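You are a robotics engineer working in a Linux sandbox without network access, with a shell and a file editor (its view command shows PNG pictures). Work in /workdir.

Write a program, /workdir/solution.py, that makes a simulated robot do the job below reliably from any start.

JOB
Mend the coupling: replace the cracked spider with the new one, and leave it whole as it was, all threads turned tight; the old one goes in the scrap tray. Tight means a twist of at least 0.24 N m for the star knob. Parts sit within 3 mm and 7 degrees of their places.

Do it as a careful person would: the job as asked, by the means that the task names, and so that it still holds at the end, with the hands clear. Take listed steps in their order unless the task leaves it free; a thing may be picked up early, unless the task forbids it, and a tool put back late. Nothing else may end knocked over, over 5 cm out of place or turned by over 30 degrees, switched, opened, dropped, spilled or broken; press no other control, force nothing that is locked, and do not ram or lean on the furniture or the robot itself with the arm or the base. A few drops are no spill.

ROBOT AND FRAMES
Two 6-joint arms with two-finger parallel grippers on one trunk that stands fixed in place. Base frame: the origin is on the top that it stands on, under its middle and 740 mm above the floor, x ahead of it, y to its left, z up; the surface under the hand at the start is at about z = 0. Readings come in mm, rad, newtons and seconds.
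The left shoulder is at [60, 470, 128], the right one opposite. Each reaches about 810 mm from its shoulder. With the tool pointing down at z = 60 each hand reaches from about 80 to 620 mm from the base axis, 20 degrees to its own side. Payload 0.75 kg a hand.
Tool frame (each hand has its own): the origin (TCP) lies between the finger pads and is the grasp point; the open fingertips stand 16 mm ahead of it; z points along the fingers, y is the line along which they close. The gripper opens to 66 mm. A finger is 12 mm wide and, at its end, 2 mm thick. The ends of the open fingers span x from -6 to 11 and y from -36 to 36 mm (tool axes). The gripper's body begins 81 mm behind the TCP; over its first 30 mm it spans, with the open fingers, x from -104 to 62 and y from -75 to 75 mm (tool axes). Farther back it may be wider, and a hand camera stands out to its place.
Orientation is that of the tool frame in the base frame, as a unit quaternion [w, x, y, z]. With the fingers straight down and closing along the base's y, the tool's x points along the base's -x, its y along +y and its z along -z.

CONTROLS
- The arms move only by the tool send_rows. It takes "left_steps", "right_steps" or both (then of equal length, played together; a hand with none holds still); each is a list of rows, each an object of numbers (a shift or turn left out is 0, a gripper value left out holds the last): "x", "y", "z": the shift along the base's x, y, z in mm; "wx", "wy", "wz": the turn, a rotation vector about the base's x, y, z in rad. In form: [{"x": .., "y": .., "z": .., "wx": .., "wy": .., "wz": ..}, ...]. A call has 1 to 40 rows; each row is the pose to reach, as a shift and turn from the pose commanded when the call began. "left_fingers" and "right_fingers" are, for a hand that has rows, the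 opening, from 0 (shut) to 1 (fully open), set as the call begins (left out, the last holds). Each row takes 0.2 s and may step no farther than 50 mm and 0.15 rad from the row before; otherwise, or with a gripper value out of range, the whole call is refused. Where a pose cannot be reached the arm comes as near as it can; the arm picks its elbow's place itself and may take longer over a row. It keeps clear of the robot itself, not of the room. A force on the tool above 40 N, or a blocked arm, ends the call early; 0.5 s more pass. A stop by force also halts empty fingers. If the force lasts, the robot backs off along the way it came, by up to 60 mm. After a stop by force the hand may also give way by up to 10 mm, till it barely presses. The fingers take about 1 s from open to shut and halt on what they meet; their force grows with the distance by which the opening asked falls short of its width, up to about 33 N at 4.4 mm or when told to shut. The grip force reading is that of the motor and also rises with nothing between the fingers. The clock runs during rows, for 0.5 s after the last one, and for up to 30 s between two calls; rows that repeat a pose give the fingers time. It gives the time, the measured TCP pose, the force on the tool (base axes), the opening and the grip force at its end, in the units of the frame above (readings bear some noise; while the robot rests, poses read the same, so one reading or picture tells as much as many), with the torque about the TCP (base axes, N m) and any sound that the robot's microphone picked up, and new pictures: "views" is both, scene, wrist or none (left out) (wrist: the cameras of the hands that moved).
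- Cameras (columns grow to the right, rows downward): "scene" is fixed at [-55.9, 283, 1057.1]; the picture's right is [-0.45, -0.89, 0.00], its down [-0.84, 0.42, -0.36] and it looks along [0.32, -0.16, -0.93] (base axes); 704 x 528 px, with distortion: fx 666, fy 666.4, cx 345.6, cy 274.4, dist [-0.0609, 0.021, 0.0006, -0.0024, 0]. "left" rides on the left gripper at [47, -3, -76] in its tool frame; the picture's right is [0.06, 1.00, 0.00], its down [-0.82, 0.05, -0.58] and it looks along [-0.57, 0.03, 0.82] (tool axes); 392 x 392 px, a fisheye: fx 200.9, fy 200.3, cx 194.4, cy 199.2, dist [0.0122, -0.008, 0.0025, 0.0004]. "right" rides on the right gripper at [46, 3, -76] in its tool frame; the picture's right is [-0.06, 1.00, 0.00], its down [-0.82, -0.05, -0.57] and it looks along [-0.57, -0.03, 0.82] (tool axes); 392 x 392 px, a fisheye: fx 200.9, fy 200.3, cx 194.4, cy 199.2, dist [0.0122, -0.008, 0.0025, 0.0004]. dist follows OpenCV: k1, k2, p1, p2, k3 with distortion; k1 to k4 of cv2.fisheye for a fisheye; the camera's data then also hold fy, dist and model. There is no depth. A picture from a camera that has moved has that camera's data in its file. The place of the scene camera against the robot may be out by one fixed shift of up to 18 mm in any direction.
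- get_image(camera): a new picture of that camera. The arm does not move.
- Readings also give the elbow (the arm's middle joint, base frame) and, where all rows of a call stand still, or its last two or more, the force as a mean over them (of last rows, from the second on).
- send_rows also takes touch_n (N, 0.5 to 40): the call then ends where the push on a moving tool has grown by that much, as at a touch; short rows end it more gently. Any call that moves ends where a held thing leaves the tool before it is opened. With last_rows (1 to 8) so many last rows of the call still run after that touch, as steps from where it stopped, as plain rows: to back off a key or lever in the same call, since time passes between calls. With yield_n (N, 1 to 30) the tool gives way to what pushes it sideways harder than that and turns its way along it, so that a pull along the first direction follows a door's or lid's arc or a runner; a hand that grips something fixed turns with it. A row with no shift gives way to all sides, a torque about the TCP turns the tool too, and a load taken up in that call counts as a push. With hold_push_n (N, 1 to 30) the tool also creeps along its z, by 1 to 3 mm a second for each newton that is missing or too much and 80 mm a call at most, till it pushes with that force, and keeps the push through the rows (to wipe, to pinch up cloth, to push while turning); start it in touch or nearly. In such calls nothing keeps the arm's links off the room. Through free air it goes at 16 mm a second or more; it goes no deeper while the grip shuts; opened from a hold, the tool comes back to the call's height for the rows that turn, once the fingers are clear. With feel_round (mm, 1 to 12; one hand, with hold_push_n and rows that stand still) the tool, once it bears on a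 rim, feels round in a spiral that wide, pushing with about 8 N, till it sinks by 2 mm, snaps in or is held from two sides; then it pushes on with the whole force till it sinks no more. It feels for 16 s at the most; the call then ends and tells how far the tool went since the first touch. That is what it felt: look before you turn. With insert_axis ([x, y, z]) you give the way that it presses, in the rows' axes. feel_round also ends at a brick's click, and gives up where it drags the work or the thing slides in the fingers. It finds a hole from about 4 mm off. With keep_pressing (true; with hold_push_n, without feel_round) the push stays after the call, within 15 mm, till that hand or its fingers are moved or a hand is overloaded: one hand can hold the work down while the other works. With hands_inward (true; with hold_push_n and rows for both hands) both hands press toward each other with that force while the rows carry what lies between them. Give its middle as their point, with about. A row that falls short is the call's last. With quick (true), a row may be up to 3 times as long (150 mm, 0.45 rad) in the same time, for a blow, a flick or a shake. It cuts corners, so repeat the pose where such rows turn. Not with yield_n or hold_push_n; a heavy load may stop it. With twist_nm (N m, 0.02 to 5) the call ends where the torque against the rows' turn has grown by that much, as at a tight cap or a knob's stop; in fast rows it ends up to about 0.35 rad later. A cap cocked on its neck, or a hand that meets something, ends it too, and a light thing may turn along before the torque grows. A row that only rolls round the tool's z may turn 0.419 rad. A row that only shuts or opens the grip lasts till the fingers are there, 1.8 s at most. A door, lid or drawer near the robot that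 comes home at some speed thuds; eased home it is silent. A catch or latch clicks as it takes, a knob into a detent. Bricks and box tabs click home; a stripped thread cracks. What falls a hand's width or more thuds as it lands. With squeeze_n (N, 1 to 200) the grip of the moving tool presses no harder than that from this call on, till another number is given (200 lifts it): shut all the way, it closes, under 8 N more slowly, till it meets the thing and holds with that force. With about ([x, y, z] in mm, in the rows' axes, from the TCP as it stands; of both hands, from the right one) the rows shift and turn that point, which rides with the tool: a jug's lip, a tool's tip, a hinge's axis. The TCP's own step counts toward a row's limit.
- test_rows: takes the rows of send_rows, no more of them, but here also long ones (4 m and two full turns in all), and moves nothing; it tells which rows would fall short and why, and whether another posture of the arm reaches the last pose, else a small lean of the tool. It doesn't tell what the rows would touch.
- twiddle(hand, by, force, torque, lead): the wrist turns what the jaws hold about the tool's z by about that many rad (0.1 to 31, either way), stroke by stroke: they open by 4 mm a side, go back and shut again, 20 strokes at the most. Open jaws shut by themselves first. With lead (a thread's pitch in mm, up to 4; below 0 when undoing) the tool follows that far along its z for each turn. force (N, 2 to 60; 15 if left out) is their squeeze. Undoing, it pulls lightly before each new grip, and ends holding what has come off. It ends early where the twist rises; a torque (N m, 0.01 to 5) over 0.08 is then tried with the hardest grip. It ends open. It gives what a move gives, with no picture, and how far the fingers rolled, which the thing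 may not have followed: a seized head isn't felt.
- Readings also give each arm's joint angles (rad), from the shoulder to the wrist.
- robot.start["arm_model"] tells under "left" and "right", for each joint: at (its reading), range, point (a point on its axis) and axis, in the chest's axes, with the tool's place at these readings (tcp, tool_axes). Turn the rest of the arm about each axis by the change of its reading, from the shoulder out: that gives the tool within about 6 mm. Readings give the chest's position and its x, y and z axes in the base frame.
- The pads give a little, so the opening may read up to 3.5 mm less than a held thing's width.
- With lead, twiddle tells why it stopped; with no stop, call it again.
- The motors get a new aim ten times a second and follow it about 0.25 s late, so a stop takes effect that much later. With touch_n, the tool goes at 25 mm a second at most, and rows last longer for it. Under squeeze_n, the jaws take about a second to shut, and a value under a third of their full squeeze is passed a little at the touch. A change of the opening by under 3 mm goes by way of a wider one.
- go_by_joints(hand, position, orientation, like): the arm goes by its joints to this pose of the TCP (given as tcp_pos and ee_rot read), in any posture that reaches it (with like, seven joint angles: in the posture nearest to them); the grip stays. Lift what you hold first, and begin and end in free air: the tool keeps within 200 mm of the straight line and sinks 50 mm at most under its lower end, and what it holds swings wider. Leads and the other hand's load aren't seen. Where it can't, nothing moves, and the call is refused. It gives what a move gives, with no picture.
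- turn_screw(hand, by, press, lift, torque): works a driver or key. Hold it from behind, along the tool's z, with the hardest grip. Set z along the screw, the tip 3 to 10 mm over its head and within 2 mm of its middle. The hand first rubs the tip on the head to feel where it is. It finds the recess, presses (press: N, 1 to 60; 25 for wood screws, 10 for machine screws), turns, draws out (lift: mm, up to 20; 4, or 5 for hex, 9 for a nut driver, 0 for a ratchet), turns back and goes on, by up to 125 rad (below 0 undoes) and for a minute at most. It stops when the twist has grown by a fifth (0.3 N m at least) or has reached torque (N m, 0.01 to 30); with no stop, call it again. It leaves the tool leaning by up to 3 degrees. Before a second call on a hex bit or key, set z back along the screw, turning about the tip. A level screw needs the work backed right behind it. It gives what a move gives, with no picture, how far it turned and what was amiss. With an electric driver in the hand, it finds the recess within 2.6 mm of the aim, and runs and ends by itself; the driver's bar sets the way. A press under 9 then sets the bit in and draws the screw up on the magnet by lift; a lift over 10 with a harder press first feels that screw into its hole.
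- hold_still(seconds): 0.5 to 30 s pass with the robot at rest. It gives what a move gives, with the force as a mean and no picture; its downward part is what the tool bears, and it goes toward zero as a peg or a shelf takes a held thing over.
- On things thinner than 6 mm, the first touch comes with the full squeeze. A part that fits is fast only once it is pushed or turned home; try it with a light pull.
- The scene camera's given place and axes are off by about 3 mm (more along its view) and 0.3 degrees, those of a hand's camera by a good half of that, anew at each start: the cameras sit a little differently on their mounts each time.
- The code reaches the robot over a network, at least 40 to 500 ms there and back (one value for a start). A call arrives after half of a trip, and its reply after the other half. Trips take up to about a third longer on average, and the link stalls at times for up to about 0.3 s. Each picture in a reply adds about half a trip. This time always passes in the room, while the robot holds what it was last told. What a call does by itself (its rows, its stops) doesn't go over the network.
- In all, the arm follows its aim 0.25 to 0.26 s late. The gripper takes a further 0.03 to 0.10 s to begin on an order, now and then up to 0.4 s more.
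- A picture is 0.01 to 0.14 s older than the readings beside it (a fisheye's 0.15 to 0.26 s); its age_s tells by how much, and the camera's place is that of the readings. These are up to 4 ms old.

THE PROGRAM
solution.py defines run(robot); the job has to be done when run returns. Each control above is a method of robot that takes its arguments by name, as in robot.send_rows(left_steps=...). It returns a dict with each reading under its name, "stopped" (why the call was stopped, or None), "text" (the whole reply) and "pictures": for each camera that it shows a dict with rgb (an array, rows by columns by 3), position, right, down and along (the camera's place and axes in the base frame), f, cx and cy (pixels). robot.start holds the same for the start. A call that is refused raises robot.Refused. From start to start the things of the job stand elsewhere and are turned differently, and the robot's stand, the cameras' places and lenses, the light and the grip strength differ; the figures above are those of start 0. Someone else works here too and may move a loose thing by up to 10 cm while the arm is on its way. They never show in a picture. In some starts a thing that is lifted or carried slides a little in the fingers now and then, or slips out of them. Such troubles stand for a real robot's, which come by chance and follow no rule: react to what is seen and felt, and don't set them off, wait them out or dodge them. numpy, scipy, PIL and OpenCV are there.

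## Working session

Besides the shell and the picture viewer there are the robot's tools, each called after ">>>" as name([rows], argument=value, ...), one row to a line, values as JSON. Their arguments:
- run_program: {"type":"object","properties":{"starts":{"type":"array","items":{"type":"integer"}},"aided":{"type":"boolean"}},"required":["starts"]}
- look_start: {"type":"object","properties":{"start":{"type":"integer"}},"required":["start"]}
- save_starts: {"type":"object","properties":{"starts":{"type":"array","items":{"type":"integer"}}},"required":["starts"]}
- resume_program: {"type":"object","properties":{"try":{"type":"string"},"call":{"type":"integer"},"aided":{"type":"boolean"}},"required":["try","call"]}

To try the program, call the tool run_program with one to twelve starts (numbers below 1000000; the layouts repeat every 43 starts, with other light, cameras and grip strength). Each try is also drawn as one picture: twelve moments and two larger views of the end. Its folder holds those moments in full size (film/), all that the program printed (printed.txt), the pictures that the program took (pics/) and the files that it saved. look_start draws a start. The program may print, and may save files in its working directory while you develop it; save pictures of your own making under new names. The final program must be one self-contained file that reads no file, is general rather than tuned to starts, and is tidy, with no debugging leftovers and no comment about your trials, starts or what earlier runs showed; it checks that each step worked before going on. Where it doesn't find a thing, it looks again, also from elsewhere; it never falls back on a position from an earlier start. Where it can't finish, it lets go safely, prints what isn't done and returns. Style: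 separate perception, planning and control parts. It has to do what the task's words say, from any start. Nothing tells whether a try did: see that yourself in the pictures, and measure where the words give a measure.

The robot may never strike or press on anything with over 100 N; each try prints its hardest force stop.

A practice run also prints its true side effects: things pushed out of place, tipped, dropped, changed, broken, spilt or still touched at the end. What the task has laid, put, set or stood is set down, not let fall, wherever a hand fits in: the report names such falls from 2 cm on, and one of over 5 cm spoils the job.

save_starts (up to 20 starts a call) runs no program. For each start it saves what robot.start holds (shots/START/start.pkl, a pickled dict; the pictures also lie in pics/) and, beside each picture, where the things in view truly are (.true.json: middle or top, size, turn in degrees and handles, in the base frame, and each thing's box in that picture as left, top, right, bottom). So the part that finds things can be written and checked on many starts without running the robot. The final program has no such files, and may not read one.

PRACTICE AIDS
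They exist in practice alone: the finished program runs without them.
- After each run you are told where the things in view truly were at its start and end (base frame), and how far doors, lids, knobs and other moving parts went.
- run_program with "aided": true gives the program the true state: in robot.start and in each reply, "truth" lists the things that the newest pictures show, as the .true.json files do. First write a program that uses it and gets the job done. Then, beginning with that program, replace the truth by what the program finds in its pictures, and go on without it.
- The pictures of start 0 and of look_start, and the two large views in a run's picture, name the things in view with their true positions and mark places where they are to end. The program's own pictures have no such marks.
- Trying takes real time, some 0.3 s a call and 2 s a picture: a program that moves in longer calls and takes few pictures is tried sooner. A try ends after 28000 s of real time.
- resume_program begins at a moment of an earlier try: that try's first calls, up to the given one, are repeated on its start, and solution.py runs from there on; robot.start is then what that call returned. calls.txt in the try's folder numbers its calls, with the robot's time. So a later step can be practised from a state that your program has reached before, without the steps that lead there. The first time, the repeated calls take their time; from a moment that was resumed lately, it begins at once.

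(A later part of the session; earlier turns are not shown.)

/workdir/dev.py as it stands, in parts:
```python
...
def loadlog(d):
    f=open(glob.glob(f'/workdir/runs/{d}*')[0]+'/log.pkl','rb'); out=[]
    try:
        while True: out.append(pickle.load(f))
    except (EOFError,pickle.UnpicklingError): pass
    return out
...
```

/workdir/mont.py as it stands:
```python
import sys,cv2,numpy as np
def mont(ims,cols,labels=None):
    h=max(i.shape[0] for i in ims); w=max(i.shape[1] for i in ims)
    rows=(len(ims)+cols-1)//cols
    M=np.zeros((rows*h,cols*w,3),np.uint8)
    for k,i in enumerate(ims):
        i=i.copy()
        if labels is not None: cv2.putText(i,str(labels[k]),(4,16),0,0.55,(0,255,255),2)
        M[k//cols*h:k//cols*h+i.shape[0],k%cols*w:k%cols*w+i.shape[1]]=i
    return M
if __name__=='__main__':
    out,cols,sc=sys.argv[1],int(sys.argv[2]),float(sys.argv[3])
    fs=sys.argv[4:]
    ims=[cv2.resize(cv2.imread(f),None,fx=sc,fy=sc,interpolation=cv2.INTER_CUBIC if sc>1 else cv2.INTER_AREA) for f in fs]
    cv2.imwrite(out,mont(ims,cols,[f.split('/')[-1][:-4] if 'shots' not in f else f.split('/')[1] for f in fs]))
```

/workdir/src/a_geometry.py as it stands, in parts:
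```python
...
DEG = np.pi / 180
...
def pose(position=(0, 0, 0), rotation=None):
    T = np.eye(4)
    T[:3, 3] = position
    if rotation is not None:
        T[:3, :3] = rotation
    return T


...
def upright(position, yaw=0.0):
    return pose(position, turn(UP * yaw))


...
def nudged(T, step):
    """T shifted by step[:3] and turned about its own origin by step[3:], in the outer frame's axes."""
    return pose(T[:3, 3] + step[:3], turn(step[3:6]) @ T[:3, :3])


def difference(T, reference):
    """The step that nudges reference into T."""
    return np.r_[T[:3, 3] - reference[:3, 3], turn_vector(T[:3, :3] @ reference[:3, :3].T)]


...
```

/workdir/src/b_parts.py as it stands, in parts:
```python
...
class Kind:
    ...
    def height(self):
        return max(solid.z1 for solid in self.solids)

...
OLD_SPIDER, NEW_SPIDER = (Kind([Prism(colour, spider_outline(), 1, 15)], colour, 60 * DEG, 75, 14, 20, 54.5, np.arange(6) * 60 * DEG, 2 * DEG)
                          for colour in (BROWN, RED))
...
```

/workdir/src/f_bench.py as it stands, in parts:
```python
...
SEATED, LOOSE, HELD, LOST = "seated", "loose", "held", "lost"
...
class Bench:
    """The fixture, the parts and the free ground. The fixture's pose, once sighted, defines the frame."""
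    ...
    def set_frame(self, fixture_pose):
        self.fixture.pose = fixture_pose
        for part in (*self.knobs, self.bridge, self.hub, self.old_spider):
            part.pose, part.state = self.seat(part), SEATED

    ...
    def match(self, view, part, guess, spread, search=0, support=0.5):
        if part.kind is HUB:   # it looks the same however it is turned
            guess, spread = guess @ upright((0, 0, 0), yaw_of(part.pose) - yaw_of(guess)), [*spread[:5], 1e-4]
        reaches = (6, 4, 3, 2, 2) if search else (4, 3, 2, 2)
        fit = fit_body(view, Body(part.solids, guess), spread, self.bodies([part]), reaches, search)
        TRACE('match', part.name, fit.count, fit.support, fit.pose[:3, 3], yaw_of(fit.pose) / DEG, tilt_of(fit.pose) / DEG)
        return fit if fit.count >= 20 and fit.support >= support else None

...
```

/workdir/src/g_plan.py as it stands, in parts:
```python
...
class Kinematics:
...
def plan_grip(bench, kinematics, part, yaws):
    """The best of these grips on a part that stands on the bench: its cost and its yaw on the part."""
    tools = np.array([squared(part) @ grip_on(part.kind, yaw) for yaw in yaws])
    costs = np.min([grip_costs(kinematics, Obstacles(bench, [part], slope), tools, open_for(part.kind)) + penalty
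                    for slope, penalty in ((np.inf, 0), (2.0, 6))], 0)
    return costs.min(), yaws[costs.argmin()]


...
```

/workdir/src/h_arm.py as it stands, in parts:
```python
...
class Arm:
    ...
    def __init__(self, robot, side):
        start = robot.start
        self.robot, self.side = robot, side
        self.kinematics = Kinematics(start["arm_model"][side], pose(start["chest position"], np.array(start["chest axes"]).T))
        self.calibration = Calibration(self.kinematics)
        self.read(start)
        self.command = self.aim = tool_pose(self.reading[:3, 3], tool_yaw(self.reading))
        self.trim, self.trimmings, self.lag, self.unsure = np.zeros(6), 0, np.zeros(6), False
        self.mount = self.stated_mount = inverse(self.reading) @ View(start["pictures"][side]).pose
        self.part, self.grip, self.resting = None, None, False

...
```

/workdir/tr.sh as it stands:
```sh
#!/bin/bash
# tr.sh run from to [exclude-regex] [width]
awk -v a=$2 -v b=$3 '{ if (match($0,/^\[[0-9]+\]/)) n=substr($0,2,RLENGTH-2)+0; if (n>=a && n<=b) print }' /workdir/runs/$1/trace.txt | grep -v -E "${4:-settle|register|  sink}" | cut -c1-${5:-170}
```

```bash
cd /workdir && d=$(ls runs | grep '016.*start31'); ./tr.sh $d 420 445 'register' 190
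```

```text
[420]    TRUTH star knob (247.0, -27.0, 184.0) 158.0 0 [173.0, 195.0]
[421] grip right star knob 53 65 0.9 [-1.67 -0.29 24.17] [-2.92  0.91] 60.75 30.6
[422]    TRUTH star knob (246.0, -25.0, 161.0) 158.0 4 [149.0, 172.0]
[422] settle [0.83 0.46 6.2 ] [ 0.65 -0.26  0.18] [0. 0. 0. 0. 0. 0.] [-2.3 -3.2  0.1]
[423]    TRUTH star knob (249.0, -25.0, 165.0) 158.0 3 [153.0, 177.0]
[423] settle [-1.97  0.11  1.77] [ 0.22 -0.04 -0.03] [-1.1  -5.57 -9.87  0.1   4.48 -3.85] [1.1 1.4 2. ]
[424]    TRUTH star knob (247.0, -25.0, 167.0) 158.0 3 [155.0, 179.0]
[424] settle [-0.16  0.31 -0.16] [ 0.18  0.07 -0.14] [ 0.41 -8.26 -8.15  0.62  3.73 -2.08] [-0.2  2.1  2.6]
[425] grip right star knob 65 64 0.89 [-1.67 -0.25 24.18] [-2.92  0.91] 60.75 30.6
[425] over seat [-0.31  0.29  0.21] [-0.08 -0.   -0.15]
[426]    TRUTH star knob (247.0, -25.0, 165.0) 158.0 3 [154.0, 177.0]
[426]   sink [247.56 -25.06 177.55] [ 0.02 -0.47  1.48] [ 6.1 15.8  2.7]
[427]    TRUTH star knob (247.0, -24.0, 163.0) 158.0 3 [152.0, 175.0]
[427]   sink [247.97 -24.34 175.34] [0.43 0.25 2.27] [ 6.5 13.6  3.3]
[428]    TRUTH star knob (246.0, -24.0, 161.0) 158.0 3 [149.0, 173.0]
[428]   sink [246.87 -24.11 173.32] [-0.66  0.48  3.25] [ 5.1 11.6  3.5]
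[429]    TRUTH star knob (246.0, -24.0, 159.0) 158.0 3 [147.0, 170.0]
[429]   sink [246.88 -23.99 171.12] [-0.66  0.59  4.05] [ 4.4 13.2  2.9]
[429] offered right star knob 2.55 0.0 0.02
[430]    TRUTH star knob (245.0, -25.0, 155.0) 157.0 0 [144.0, 166.0]
[430] offered right star knob -2.13 0.0 0.08
[431]    TRUTH star knob (245.0, -25.0, 155.0) 156.0 0 [144.0, 166.0]
[432]    TRUTH star knob (245.0, -25.0, 154.0) -144.0 0 [143.0, 164.0]
[432] stroke 143.43 [244.03 -21.92 163.77] 0.05 [ -5.4 -11.5  13.4] 2.83
[433]    TRUTH star knob (245.0, -25.0, 153.0) 61.0 0 [143.0, 164.0]
[433] back [-28.98   0.58  16.44]
[434] settle [-0.7  -4.97 14.12] [-0.83 -0.07  2.44] [ 0.26 -8.62 -7.41  1.38  2.63 -1.48] [ 1.4  3.4 13.9]
[435] settle [-1.3  -2.77 12.83] [-0.06  0.17  1.62] [  0.43 -13.27 -21.08  -1.96  26.92 -20.14] [-2.  -4.2  1.1]
[436] settle [-1.89 -2.34  8.39] [-0.42  0.23  1.4 ] [  0.24 -16.81 -28.2   -1.35  35.   -28.72] [1.3 0.9 3.4]
[437]    TRUTH star knob (245.0, -25.0, 153.0) 63.0 0 [143.0, 164.0]
[437] clasp right star knob 31.7 [0.3 0.9 6.1]
[439]    TRUTH star knob (245.0, -25.0, 152.0) 141.0 0 [142.0, 163.0]
[439] stroke 142.41 [245.52 -19.01 156.25] 0.04 [-2.1 -2.3 -1.5] 2.84
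[440]    TRUTH star knob (245.0, -25.0, 153.0) -165.0 0 [142.0, 163.0]
[440] back [-4.54 -6.11 11.95]
[441] settle [-2.11 -3.77  5.44] [-0.72  0.64  1.19] [  0.68 -18.52 -33.82  -1.17  35.   -35.  ] [0.1 1.8 4.1]
[442] settle [-2.11 -3.97  3.93] [-1.16  0.55  0.72] [  0.17 -20.76 -35.     1.12  35.   -35.  ] [1.1 1.  4.3]
[443] settle [-2.22 -4.05  4.96] [-0.95  0.12  1.19] [  0.32 -20.87 -35.     1.34  35.   -35.  ] [-0.2 -1.6  1.6]
[444]    TRUTH star knob (245.0, -25.0, 153.0) -160.0 0 [142.0, 163.0]
[444] clasp right star knob 30.6 [-0.7 -3.   4.6]
```

```bash
cd /workdir && cat > t14.py <<'E'
from dev import *
L=loadlog('016_start31')
for i in range(428,436):
    n,k,r=L[i]; side='left' if 'left_steps' in k else 'right'
    print(i,n,{a:b for a,b in k.items() if 'steps' not in a},len(k.get(side+'_steps',[])),np.array(list(k[side+'_steps'][-1].values())) if side+'_steps' in k else '')
    print('   ',r[side+'_tcp_pos'],r[side+'_joint angles'],r[side+'_wrist_force'],r['stopped'],[x for x in r if x not in('pictures','text','truth','stopped','clock') and not x.startswith(('left','right','chest'))])
    print('   ',[l for l in r['text'].split('\n') if not l.startswith(('left','right','chest','clock','truth'))])
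E
python3 t14.py
```

```text
428 send_rows {} 3 [ 0.03  0.08 -2.98  0.   -0.   -0.  ]
    [248.1, -24.5, 170.8] [1.164, 0.503, 0.0, 1.044, 0.019, 1.66, -2.58] [5.1, 11.6, 3.5] None []
    []
429 send_rows {} 3 [ 0.03  0.08 -2.98  0.   -0.   -0.  ]
    [248.1, -24.4, 168.6] [1.164, 0.501, 0.0, 1.052, 0.019, 1.653, -2.58] [4.4, 13.2, 2.9] None []
    []
430 send_rows {'hold_push_n': 6, 'feel_round': 3} 3 [ 0.  0.  0. -0.  0. -0.]
    [247.7, -25.3, 163.9] [1.162, 0.471, 0.0, 1.117, 0.021, 1.587, -2.534] [-8.0, -18.8, 7.9] None ['the right tool went since the first touch']
    ['the right tool went since the first touch: [0.3, -0.1, -1.1]']
431 send_rows {} 1 [-0.05  1.16 -4.42  0.03 -0.   -0.04]
    [247.9, -25.2, 163.7] [1.162, 0.463, 0.0, 1.131, 0.021, 1.569, -2.494] [-3.5, -9.8, 18.8] None []
    []
432 send_rows {'twist_nm': 0.2} 14 [ 0.    0.    0.    0.02 -0.01  0.95]
    [245.2, -22.8, 160.7] [1.166, 0.468, 0.0, 1.133, 0.03, 1.56, 2.834] [-5.4, -11.5, 13.4] None []
    []
433 send_rows {'right_fingers': 0.6924242424242425} 15 [ 0.    0.    0.   -0.02  0.01 -1.05]
    [275.4, -27.3, 148.3] [1.115, 0.485, 0.0, 1.145, 0.007, 1.511, -2.358] [8.7, 3.1, -0.9] None []
    []
434 send_rows {} 8 [-1.54 -1.74 -7.49 -0.01 -0.02 -0.13]
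    [247.3, -21.9, 150.6] [1.168, 0.461, 0.0, 1.178, 0.016, 1.503, -2.264] [1.4, 3.4, 13.9] None []
    []
435 send_rows {} 9 [-0.35 -2.36  6.34 -0.01 -0.    0.02]
    [247.9, -24.1, 151.9] [1.169, 0.461, 0.0, 1.175, 0.007, 1.517, -2.278] [-2.0, -4.2, 1.1] None []
    []
```

```bash
cd /workdir && cat > t14.py <<'E'
from dev import *
def rd(r,side):
    w,x,y,z=r[side+'_ee_rot']; return pose(r[side+'_tcp_pos'],Rotation.from_quat([x,y,z,w]).as_matrix())
for run in sorted(glob.glob('runs/016*')):
    L=loadlog(run[5:])
    for i in range(1,len(L)):
        n,k,r=L[i]
        if 'feel_round' in k:
            side='left' if 'left_steps' in k else 'right'
            print(run,i,r['stopped'],[l for l in r['text'].split('\n') if not l.startswith(('left','right','chest','clock','truth'))],r[side+'_wrist_force'],r['clock']-L[i-1][2]['clock'], difference(rd(r,side),rd(L[i-1][2],side))/[1,1,1,DEG,DEG,DEG])
L=loadlog('016_start31'); side='right'
C=rd(L[430][2],side)
for i in range(431,len(L)):
    n,k,r=L[i]
    if side+'_steps' not in k: print(i,n); continue
    C=nudged(C,np.array(list(k[side+'_steps'][-1].values())))
    if r['stopped']: print(i,'stopped'); break
    if i<446: print(i,difference(rd(r,side),C)/[1,1,1,DEG,DEG,DEG],r[side+'_wrist_force'])
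E
python3 t14.py
```

```text
runs/016_start24 374 None ['the left tool went since the first touch: [-0.4, -0.1, -0.1]'] [2.5, -10.7, 10.2] 16.799999999999955 [-0.4  -0.2   0.   -0.15  0.47 -1.39]
runs/016_start24 413 None ['the left tool went since the first touch: [0.3, 0.4, 0.0]'] [1.5, -5.7, 5.9] 16.799999999999955 [ 0.2   0.3   0.   -0.22 -0.41 -5.1 ]
runs/016_start24 452 None ['the left tool went since the first touch: [-0.5, 0.6, 0.0]'] [0.1, -1.5, 4.2] 16.90000000000009 [-0.6   0.5   0.1  -0.56 -0.2  -2.43]
runs/016_start24 491 None ['the left tool went since the first touch: [0.1, -0.4, 0.0]'] [4.9, -9.1, 12.2] 16.800000000000068 [ 0.5  -0.5  -0.2  -0.24 -0.76 -4.34]
runs/016_start24 530 None ['the left tool went since the first touch: [0.1, -1.5, -0.1]'] [0.1, -0.9, 14.4] 17.300000000000182 [ 0.   -1.7  -0.1  -0.24 -0.2  -1.04]
runs/016_start24 569 None ['the left tool went since the first touch: [0.2, -0.6, -0.1]'] [2.5, -5.3, 11.7] 16.899999999999864 [ 0.3  -0.5  -0.1  -0.37 -0.5  -1.17]
runs/016_start24 607 None ['the left tool went since the first touch: [-0.6, -1.3, -0.1]'] [3.1, -7.7, 11.9] 16.799999999999955 [-0.3  -1.1  -0.2  -0.64 -0.62 -1.04]
runs/016_start24 646 None ['the left tool went since the first touch: [-9.3, -0.7, -0.6]'] [2.9, -8.4, 12.7] 8.899999999999864 [-9.3  -0.7  -0.7   0.41 -0.33 -1.17]
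runs/016_start31 430 None ['the right tool went since the first touch: [0.3, -0.1, -1.1]'] [-8.0, -18.8, 7.9] 17.800000000000068 [-0.4  -0.9  -4.7   1.67 -0.62 -2.81]
431 [ 0.25 -1.06  4.22 -0.87 -0.21  0.08] [-3.5, -9.8, 18.8]
432 [-2.45  1.34  1.22 -0.4   0.58  0.42] [-5.4, -11.5, 13.4]
433 [ 27.75  -3.16 -11.18  -0.3   -1.45  -4.9 ] [8.7, 3.1, -0.9]
434 [ 1.18  3.97 -1.39  0.23  0.12  0.01] [1.4, 3.4, 13.9]
435 [ 2.13  4.13 -6.42 -0.15 -0.07 -0.24] [-2.0, -4.2, 1.1]
436 [ 2.91  4.07 -5.86  0.06 -0.1  -0.5 ] [1.3, 0.9, 3.4]
437 [ 4.41  2.97 -6.86 -0.25 -0.38 -0.72] [0.3, 0.9, 6.1]
438 [ 0.25  0.1  -8.37 -1.51  0.2   0.37] [-0.5, -0.5, 11.1]
439 [ -3.05   5.7  -10.57  -0.48   0.66   1.  ] [-2.1, -2.3, -1.5]
440 [  1.35   4.9  -11.97  -0.61   0.05  -0.49] [2.4, 6.3, 3.1]
441 [ 2.96  4.46 -5.46  0.   -0.35 -0.68] [0.1, 1.8, 4.1]
442 [ 3.12  4.48 -5.39  0.22 -0.31 -0.18] [1.1, 1.0, 4.3]
443 [ 3.33  4.54 -6.44  0.01  0.11 -0.66] [-0.2, -1.6, 1.6]
444 [ 5.93  2.64 -7.14 -0.51 -0.22 -0.91] [-0.7, -3.0, 4.6]
445 [  0.76   0.21 -10.82  -2.     0.25   0.35] [-1.4, -3.3, 8.5]
502 stopped
```

```bash
cd /workdir && ls shots/25 shots/25/pics && python3 -c "
import json
d=json.load(open('shots/25/pics/'+sorted(__import__('os').listdir('shots/25/pics'))[-1])) if 0 else None
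import glob
for f in glob.glob('shots/25/**/*scene*.true.json',recursive=True): 
    for t in json.load(open(f)) if isinstance(json.load(open(f)),list) else json.load(open(f))['things']: print({k:t[k] for k in t if k not in('box','handles')})
import pickle
s=pickle.load(open('shots/25/start.pkl','rb')); print(s['arm_model']['left']['range'])
" | cut -c1-220
```

```text
shots/25:
pics
start.pkl

shots/25/pics:
000_left.json
000_left.png
000_left.true.json
000_right.json
000_right.png
000_right.true.json
000_scene.json
000_scene.png
000_scene.true.json
{'name': 'new spider', 'centre': [282.0, -33.0, 8.0], 'size': [53.0, 56.0, 16.0], 'yaw': 75.0, 'tilt': 0, 'foot_top_z': [0.0, 16.0]}
{'name': 'upper hub', 'centre': [295.0, 100.0, 114.0], 'size': [52.0, 52.0, 74.0], 'yaw': -90.0, 'tilt': 0, 'foot_top_z': [77.0, 151.0]}
{'name': 'bearing bridge', 'centre': [295.0, 100.0, 131.0], 'size': [186.0, 36.0, 12.0], 'yaw': -90.0, 'tilt': 0, 'foot_top_z': [125.0, 137.0]}
{'name': 'star knob', 'centre': [295.0, 175.0, 148.0], 'size': [36.0, 32.0, 21.0], 'yaw': -90.0, 'tilt': 0, 'foot_top_z': [137.0, 158.0]}
{'name': 'star knob', 'centre': [295.0, 25.0, 148.0], 'size': [36.0, 32.0, 21.0], 'yaw': -90.0, 'tilt': 0, 'foot_top_z': [137.0, 158.0]}
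{'name': 'cracked spider', 'centre': [295.0, 100.0, 83.0], 'size': [53.0, 56.0, 16.0], 'yaw': -90.0, 'tilt': 0, 'foot_top_z': [75.0, 91.0]}
{'name': 'scrap tray', 'top': [395.0, -150.0, 4.0], 'size': [124.0, 94.0], 'yaw': -94.0}
{'name': 'scrap tray', 'centre': [395.0, -150.0, 15.0], 'size': [130.0, 100.0, 30.0], 'yaw': -94.0, 'tilt': 0, 'foot_top_z': [0.0, 30.0]}
{'name': 'leaflet', 'centre': [572.0, 345.0, 133.0], 'size': [420.0, 193.0, 265.0], 'yaw': -96.0, 'tilt': 0, 'foot_top_z': [0.0, 265.0]}
{'name': 'inner plate', 'centre': [355.0, -350.0, 16.0], 'size': [91.0, 28.0, 4.0], 'yaw': -89.0, 'tilt': 0, 'foot_top_z': [14.0, 18.0]}
{'name': 'inner plate', 'centre': [415.0, -350.0, 16.0], 'size': [91.0, 28.0, 4.0], 'yaw': -92.0, 'tilt': 0, 'foot_top_z': [14.0, 18.0]}
{'name': 'plate rest', 'centre': [415.0, -350.0, 7.0], 'size': [60.0, 160.0, 14.0], 'yaw': -90.0, 'tilt': 0, 'foot_top_z': [0.0, 14.0]}
{'name': 'inner plate', 'centre': [475.0, -350.0, 16.0], 'size': [91.0, 28.0, 4.0], 'yaw': -89.0, 'tilt': 0, 'foot_top_z': [14.0, 18.0]}
[[-3.05433, 3.05433], [-1.81514, 1.22173], [0.0, 0.0], [0.03491, 3.10669], [-3.05433, 3.05433], [-1.8326, 2.19911], [-3.05433, 3.05433]]
```

```bash
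cd /workdir && ls runs/016_start25 runs/016_start25/film | head -40; ./tr.sh 016_start25 0 9999 'settle|register|  sink|TRUTH|stroke|back|grip|match' 150 | tail -22
```

```text
runs/016_start25:
calls.txt
film
film.png
log.pkl
looks.pkl
pics
printed.txt
solution.py
trace.txt

runs/016_start25/film:
00_0s.png
01_25s.png
02_48s.png
03_70s.png
04_97s.png
05_124s.png
06_164s.png
07_209s.png
08_261s.png
09_326s.png
10_409s.png
11_499s.png
[202] STEP put the cracked spider in the scrap tray 399.9 38.9
[202] route [204.   292.21  85.54] [301.36  98.77 165.  ] 14 165.16 0.0
[204] route [300.48  99.74 162.53] [301.56  97.23 138.31] 3 162.53 0.0
[214] clasp cracked spider 54.1 [ 1.1 -1.1  5.7]
[215] lifted cracked spider [-0.02 -0.52  0.48] [ 0.9 -1.2 -5.5]
[216] drop inf [ 407.81 -170.67] 16.0
[216] spot cracked spider 1.27 [160.  28.] 52.0 -13.26
[216] route [301.74  98.76 118.16] [160.11  28.36  63.23] 10 120.86 0.0
[228] fetch cracked spider 0.09 0.07
[228] route [157.72  27.04  62.36] [230. 440. 290.] 25 290.0 0.0
[229] route [ 232.46 -444.7   289.57] [159.4   27.73  62.6 ] 28 289.57 0.0
[239] clasp cracked spider 54.3 [-0.3 -4.3  4.1]
[240] lifted cracked spider [-0.29  0.64 -1.43] [-0.5  0.4 -6.3]
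[241] drop 1.75 [ 403.   -154.27] 20.0
[241] route [158.83  29.11  36.95] [ 403.42 -154.04  114.19] 17 114.19 0.0
[243] drop 1.84 [ 401.27 -155.9 ] 20.0
[243] route [ 402.95 -155.15  113.01] [ 401.66 -155.88   69.12] 6 113.01 0.0
[255] STEP fit the new spider 446.2 491.1
[255] fetch new spider inf inf
[255] FAILED neither hand can get at the new spider
[257] route [ 402.44 -152.07   73.03] [ 230. -440.  290.] 21 290.0 0.0
[258] CPU 10.62
```

```bash
cd /workdir && cat > t15.py <<'E'
from dev import *
for s in range(43):
    T=[]
    for f in glob.glob(f'shots/{s}/pics/*.true.json'):
        d=json.load(open(f)); T+= d if isinstance(d,list) else d['things']
    g=lambda n:next((t for t in T if t['name']==n and 'centre' in t),None)
    sp,hub,tray=g('new spider'),g('upper hub') or g('bearing bridge'),g('scrap tray')
    if not(sp and hub): print(s,'?',bool(sp),bool(hub)); continue
    st=pickle.load(open(f'shots/{s}/start.pkl','rb'))
    b=Bench(); b.set_frame(upright([*hub['centre'][:2],0],-90*DEG)); b.ground.height[:]=0
    for p in b.parts: p.state=LOST
    b.new_spider.pose,b.new_spider.state=upright([*sp['centre'][:2],0],(sp['yaw'])*DEG),LOOSE
    if tray: b.tray.pose,b.tray.state=upright([*tray['centre'][:2],0],tray['yaw']*DEG),LOOSE
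    c=[plan_grip(b,Kinematics(st['arm_model'][side],pose(st['chest position'],np.array(st['chest axes']).T)),b.new_spider,NEW_SPIDER.grip_yaws)[0] for side in('left','right')]
    print(s,hub['centre'][:2],'rel',np.subtract(sp['centre'][:2],hub['centre'][:2]),np.array(c), 'tray',tray and np.subtract(tray['centre'][:2],hub['centre'][:2]))
E
python3 t15.py
```

```text
0 [245.0, 50.0] rel [ 95. 181.] [0.01  inf] tray [ 100. -250.]
1 [245.0, 50.0] rel [ 43. 198.] [0.02  inf] tray None
2 [245.0, -50.0] rel [-24. 232.] [0.02  inf] tray [ -22. -170.]
3 [245.0, -50.0] rel [114.  81.] [0.24 3.43] tray [ 100. -250.]
4 [295.0, 100.0] rel [125. -46.] [0.46  inf] tray None
5 [295.0, 100.0] rel [-109.  -10.] [0.63 2.17] tray None
6 [195.0, -50.0] rel [122.  21.] [0.87 0.16] tray [ 100. -250.]
7 [295.0, -50.0] rel [-88.  47.] [1.87 1.64] tray [ 100. -250.]
8 [245.0, 50.0] rel [  7. 239.] [0.02  inf] tray [ 100. -250.]
9 [295.0, 0.0] rel [ -9. 268.] [0.02  inf] tray [ 100. -250.]
10 [245.0, -50.0] rel [ 92. 302.] [0.01  inf] tray [ 100. -250.]
11 [195.0, -50.0] rel [  4. 215.] [0.1 inf] tray [ 100. -250.]
12 [245.0, 50.0] rel [ 30. 241.] [0.02  inf] tray [ 100. -250.]
13 [245.0, 50.0] rel [-119.   55.] [0.2 2.6] tray [  46. -159.]
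14 [295.0, -50.0] rel [-31. 226.] [0.1 inf] tray [ 100. -250.]
15 [295.0, 50.0] rel [ 83. 199.] [0.01  inf] tray [ 100. -250.]
16 [245.0, 50.0] rel [  5. 211.] [0.11  inf] tray [ 100. -250.]
17 [295.0, 50.0] rel [ 61. 275.] [ 0. inf] tray None
18 [245.0, -50.0] rel [ 69. 256.] [0.03  inf] tray [ 100. -250.]
19 [295.0, 0.0] rel [-154.  -18.] [0.07 0.03] tray [ 100. -250.]
20 [295.0, 100.0] rel [-108.   62.] [0.44  inf] tray None
21 [245.0, -50.0] rel [ 30. 261.] [0.01  inf] tray [ 100. -250.]
22 [245.0, 50.0] rel [-113.  180.] [0.19  inf] tray [ 100. -250.]
23 [295.0, 100.0] rel [ -38. -141.] [3.76 3.48] tray None
24 [245.0, 50.0] rel [-173.  131.] [0.02  inf] tray [ 100. -250.]
25 [295.0, 100.0] rel [ -13. -133.] [inf inf] tray [ 100. -250.]
26 [245.0, 50.0] rel [-59. 199.] [0.21  inf] tray [ 100. -250.]
27 [245.0, -50.0] rel [-129.  -14.] [0.24 0.11] tray [ 100. -250.]
28 [245.0, 50.0] rel [158.  24.] [0.08  inf] tray [ 100. -250.]
29 [295.0, 0.0] rel [ 25. 161.] [1.15  inf] tray [ 100. -250.]
30 [245.0, 50.0] rel [-130.  168.] [0.04  inf] tray [ 100. -250.]
31 [245.0, 50.0] rel [ 79. 163.] [0.24  inf] tray [ 100. -250.]
32 [245.0, 50.0] rel [-28. 226.] [0.09  inf] tray None
33 [295.0, 0.0] rel [-106.  -54.] [0.71 0.57] tray [ 100. -250.]
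34 [295.0, 100.0] rel [-185.   79.] [ 0. inf] tray None
35 [245.0, -50.0] rel [ 33. 302.] [ 0. inf] tray [ 100. -250.]
36 [295.0, 0.0] rel [ 40. 262.] [0.03  inf] tray [ 100. -250.]
37 [295.0, 0.0] rel [ 36. 217.] [0.01  inf] tray [ 100. -250.]
38 [245.0, 50.0] rel [-34. 156.] [3.47  inf] tray None
39 [245.0, -50.0] rel [-37. 135.] [inf inf] tray [ 100. -250.]
40 [295.0, 0.0] rel [-46. 256.] [0.03  inf] tray [ 100. -250.]
41 [245.0, 50.0] rel [-171.  154.] [0.02  inf] tray None
42 [245.0, 50.0] rel [-74. 160.] [0.67  inf] tray [ 100. -250.]
```

View /workdir/runs/016_start25/film/09_326s.png

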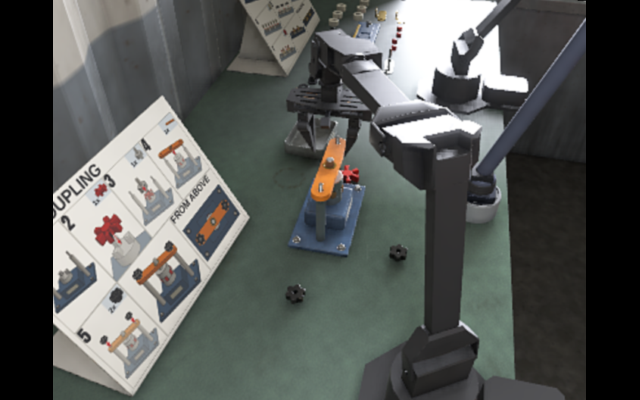

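```bash
cd /workdir && cat > t16.py <<'E'
import glob,re,numpy as np,collections
D=collections.defaultdict(list)
for d in glob.glob('runs/016*'):
    for l in open(d+'/trace.txt'):
        m=re.match(r'\[\d+\] match (.*?) (\d+) ([\d.]+) \[',l)
        if m and 'start24' not in d: D['match '+m[1].replace('left ','').replace('right ','')].append((int(m[2]),float(m[3])))
        m=re.match(r'\[\d+\] grip (.*?) (\d+) (\d+) ([\d.]+) \[',l)
        if m and 'start24' not in d: D['grip '+m[1].replace('left ','').replace('right ','')].append((int(m[3]),float(m[4])))
for k,v in sorted(D.items()):
    v=np.array(v); print(k,len(v),np.percentile(v[:,0],[2,10,50,90]),np.percentile(v[:,1],[2,10,25,50,90]).round(2))
E
python3 t16.py; ./tr.sh 016_start24 0 9999 'settle|register|  sink' 140 | grep -n -i -E 'bridge' | sed -n '14,42p'
```

```text
grip bridge 56 [170.4 180.  229.5 237. ] [0.67 0.72 0.82 0.89 0.92]
grip cracked spider 51 [176. 181. 189. 197.] [0.89 0.91 0.93 0.95 0.98]
grip new spider 32 [167.62 174.   187.5  198.  ] [0.86 0.88 0.9  0.94 0.99]
grip star knob 113 [53.24 56.   64.   70.8 ] [0.68 0.72 0.78 0.85 0.93]
grip upper hub 59 [52.16 56.   72.   84.2 ] [0.43 0.47 0.53 0.62 0.72]
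match bridge 92 [193.64 203.   218.   263.8 ] [0.79 0.88 0.91 0.92 0.95]
match cracked spider 96 [ 59.   72.5 132.  196.5] [0.64 0.73 0.77 0.83 0.9 ]
match new spider 125 [ 14.96  29.4   68.   201.  ] [0.38 0.77 0.82 0.88 0.96]
match scrap tray 249 [ 0.  0. 18. 92.] [0.   0.   0.16 0.32 0.93]
match star knob 183 [ 56.64  69.    83.   107.8 ] [0.63 0.7  0.76 0.81 0.87]
match upper hub 94 [  2.  63.  77. 105.] [0.08 0.51 0.67 0.8  0.94]
195:[170] grip bridge 188 226 0.91 [ 0.07 -0.06 21.03] [-0.72 -0.27] -0.01 35.6
196:[171]    TRUTH bearing bridge (252.0, 296.0, 9.0) -90.0 0 [2.0, 16.0]
197:[172]    TRUTH bearing bridge (251.0, 296.0, 8.0) -90.0 0 [2.0, 14.0]
198:[173]    TRUTH bearing bridge (251.0, 296.0, 7.0) -90.0 0 [1.0, 13.0]
199:[174]    TRUTH bearing bridge (249.0, 297.0, 7.0) -90.0 1 [1.0, 14.0]
200:[175]    TRUTH bearing bridge (249.0, 297.0, 6.0) -90.0 0 [0.0, 12.0]
201:[177] match bridge 207 0.94 [254.51 296.15   1.64] -90.38 0.69
348:[323] STEP fit the bridge 650.6 544.4
349:[323] fetch bridge 0.6 inf
351:[324]    TRUTH bearing bridge (249.0, 299.0, 6.0) -90.0 0 [0.0, 12.0]
352:[325]    TRUTH bearing bridge (249.0, 352.0, 6.0) -90.0 0 [0.0, 12.0]
353:[325] match bridge 105 0.49 [254.11 302.93   1.53] -90.6 0.58
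354:[330] match bridge 135 0.52 [253.86 307.77   1.24] -90.67 0.45
355:[334] match bridge 156 0.55 [253.84 312.54   1.24] -90.66 0.38
357:[336] match bridge 161 0.57 [253.83 316.56   1.31] -90.66 0.4
359:[340] match bridge 166 0.58 [253.95 319.91   1.24] -90.66 0.36
361:[342]    TRUTH bearing bridge (248.0, 352.0, 6.0) -90.0 0 [0.0, 12.0]
362:[342] clasp bridge 35.1 [-0.6 -0.1  4.6]
363:[343]    TRUTH bearing bridge (250.0, 350.0, 28.0) -90.0 1 [22.0, 35.0]
364:[343] lifted bridge [ 1.58 -1.51  2.95] [ 0.6 -0.7 -8.4]
365:[344]    TRUTH bearing bridge (250.0, 350.0, 29.0) -90.0 1 [22.0, 35.0]
366:[344] grip bridge 133 132 0.54 [ 0.65 -0.06 19.79] [-0.54  0.2 ] 0.16 35.1
368:[345]    TRUTH bearing bridge (246.0, 83.0, 178.0) -90.0 1 [171.0, 185.0]
369:[346] grip bridge 123 130 0.5 [ 0.68 -0.02 19.68] [-0.63  0.18] 0.13 35.1
370:[347]    TRUTH bearing bridge (246.0, 83.0, 159.0) -90.0 1 [151.0, 166.0]
371:[348]    TRUTH bearing bridge (245.0, 83.0, 159.0) -90.0 1 [151.0, 166.0]
372:[349]    TRUTH bearing bridge (245.0, 80.0, 161.0) -90.0 0 [155.0, 168.0]
373:[350]    TRUTH bearing bridge (246.0, 81.0, 160.0) -90.0 0 [154.0, 167.0]
374:[351]    TRUTH bearing bridge (246.0, 81.0, 161.0) -90.0 1 [154.0, 168.0]
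```

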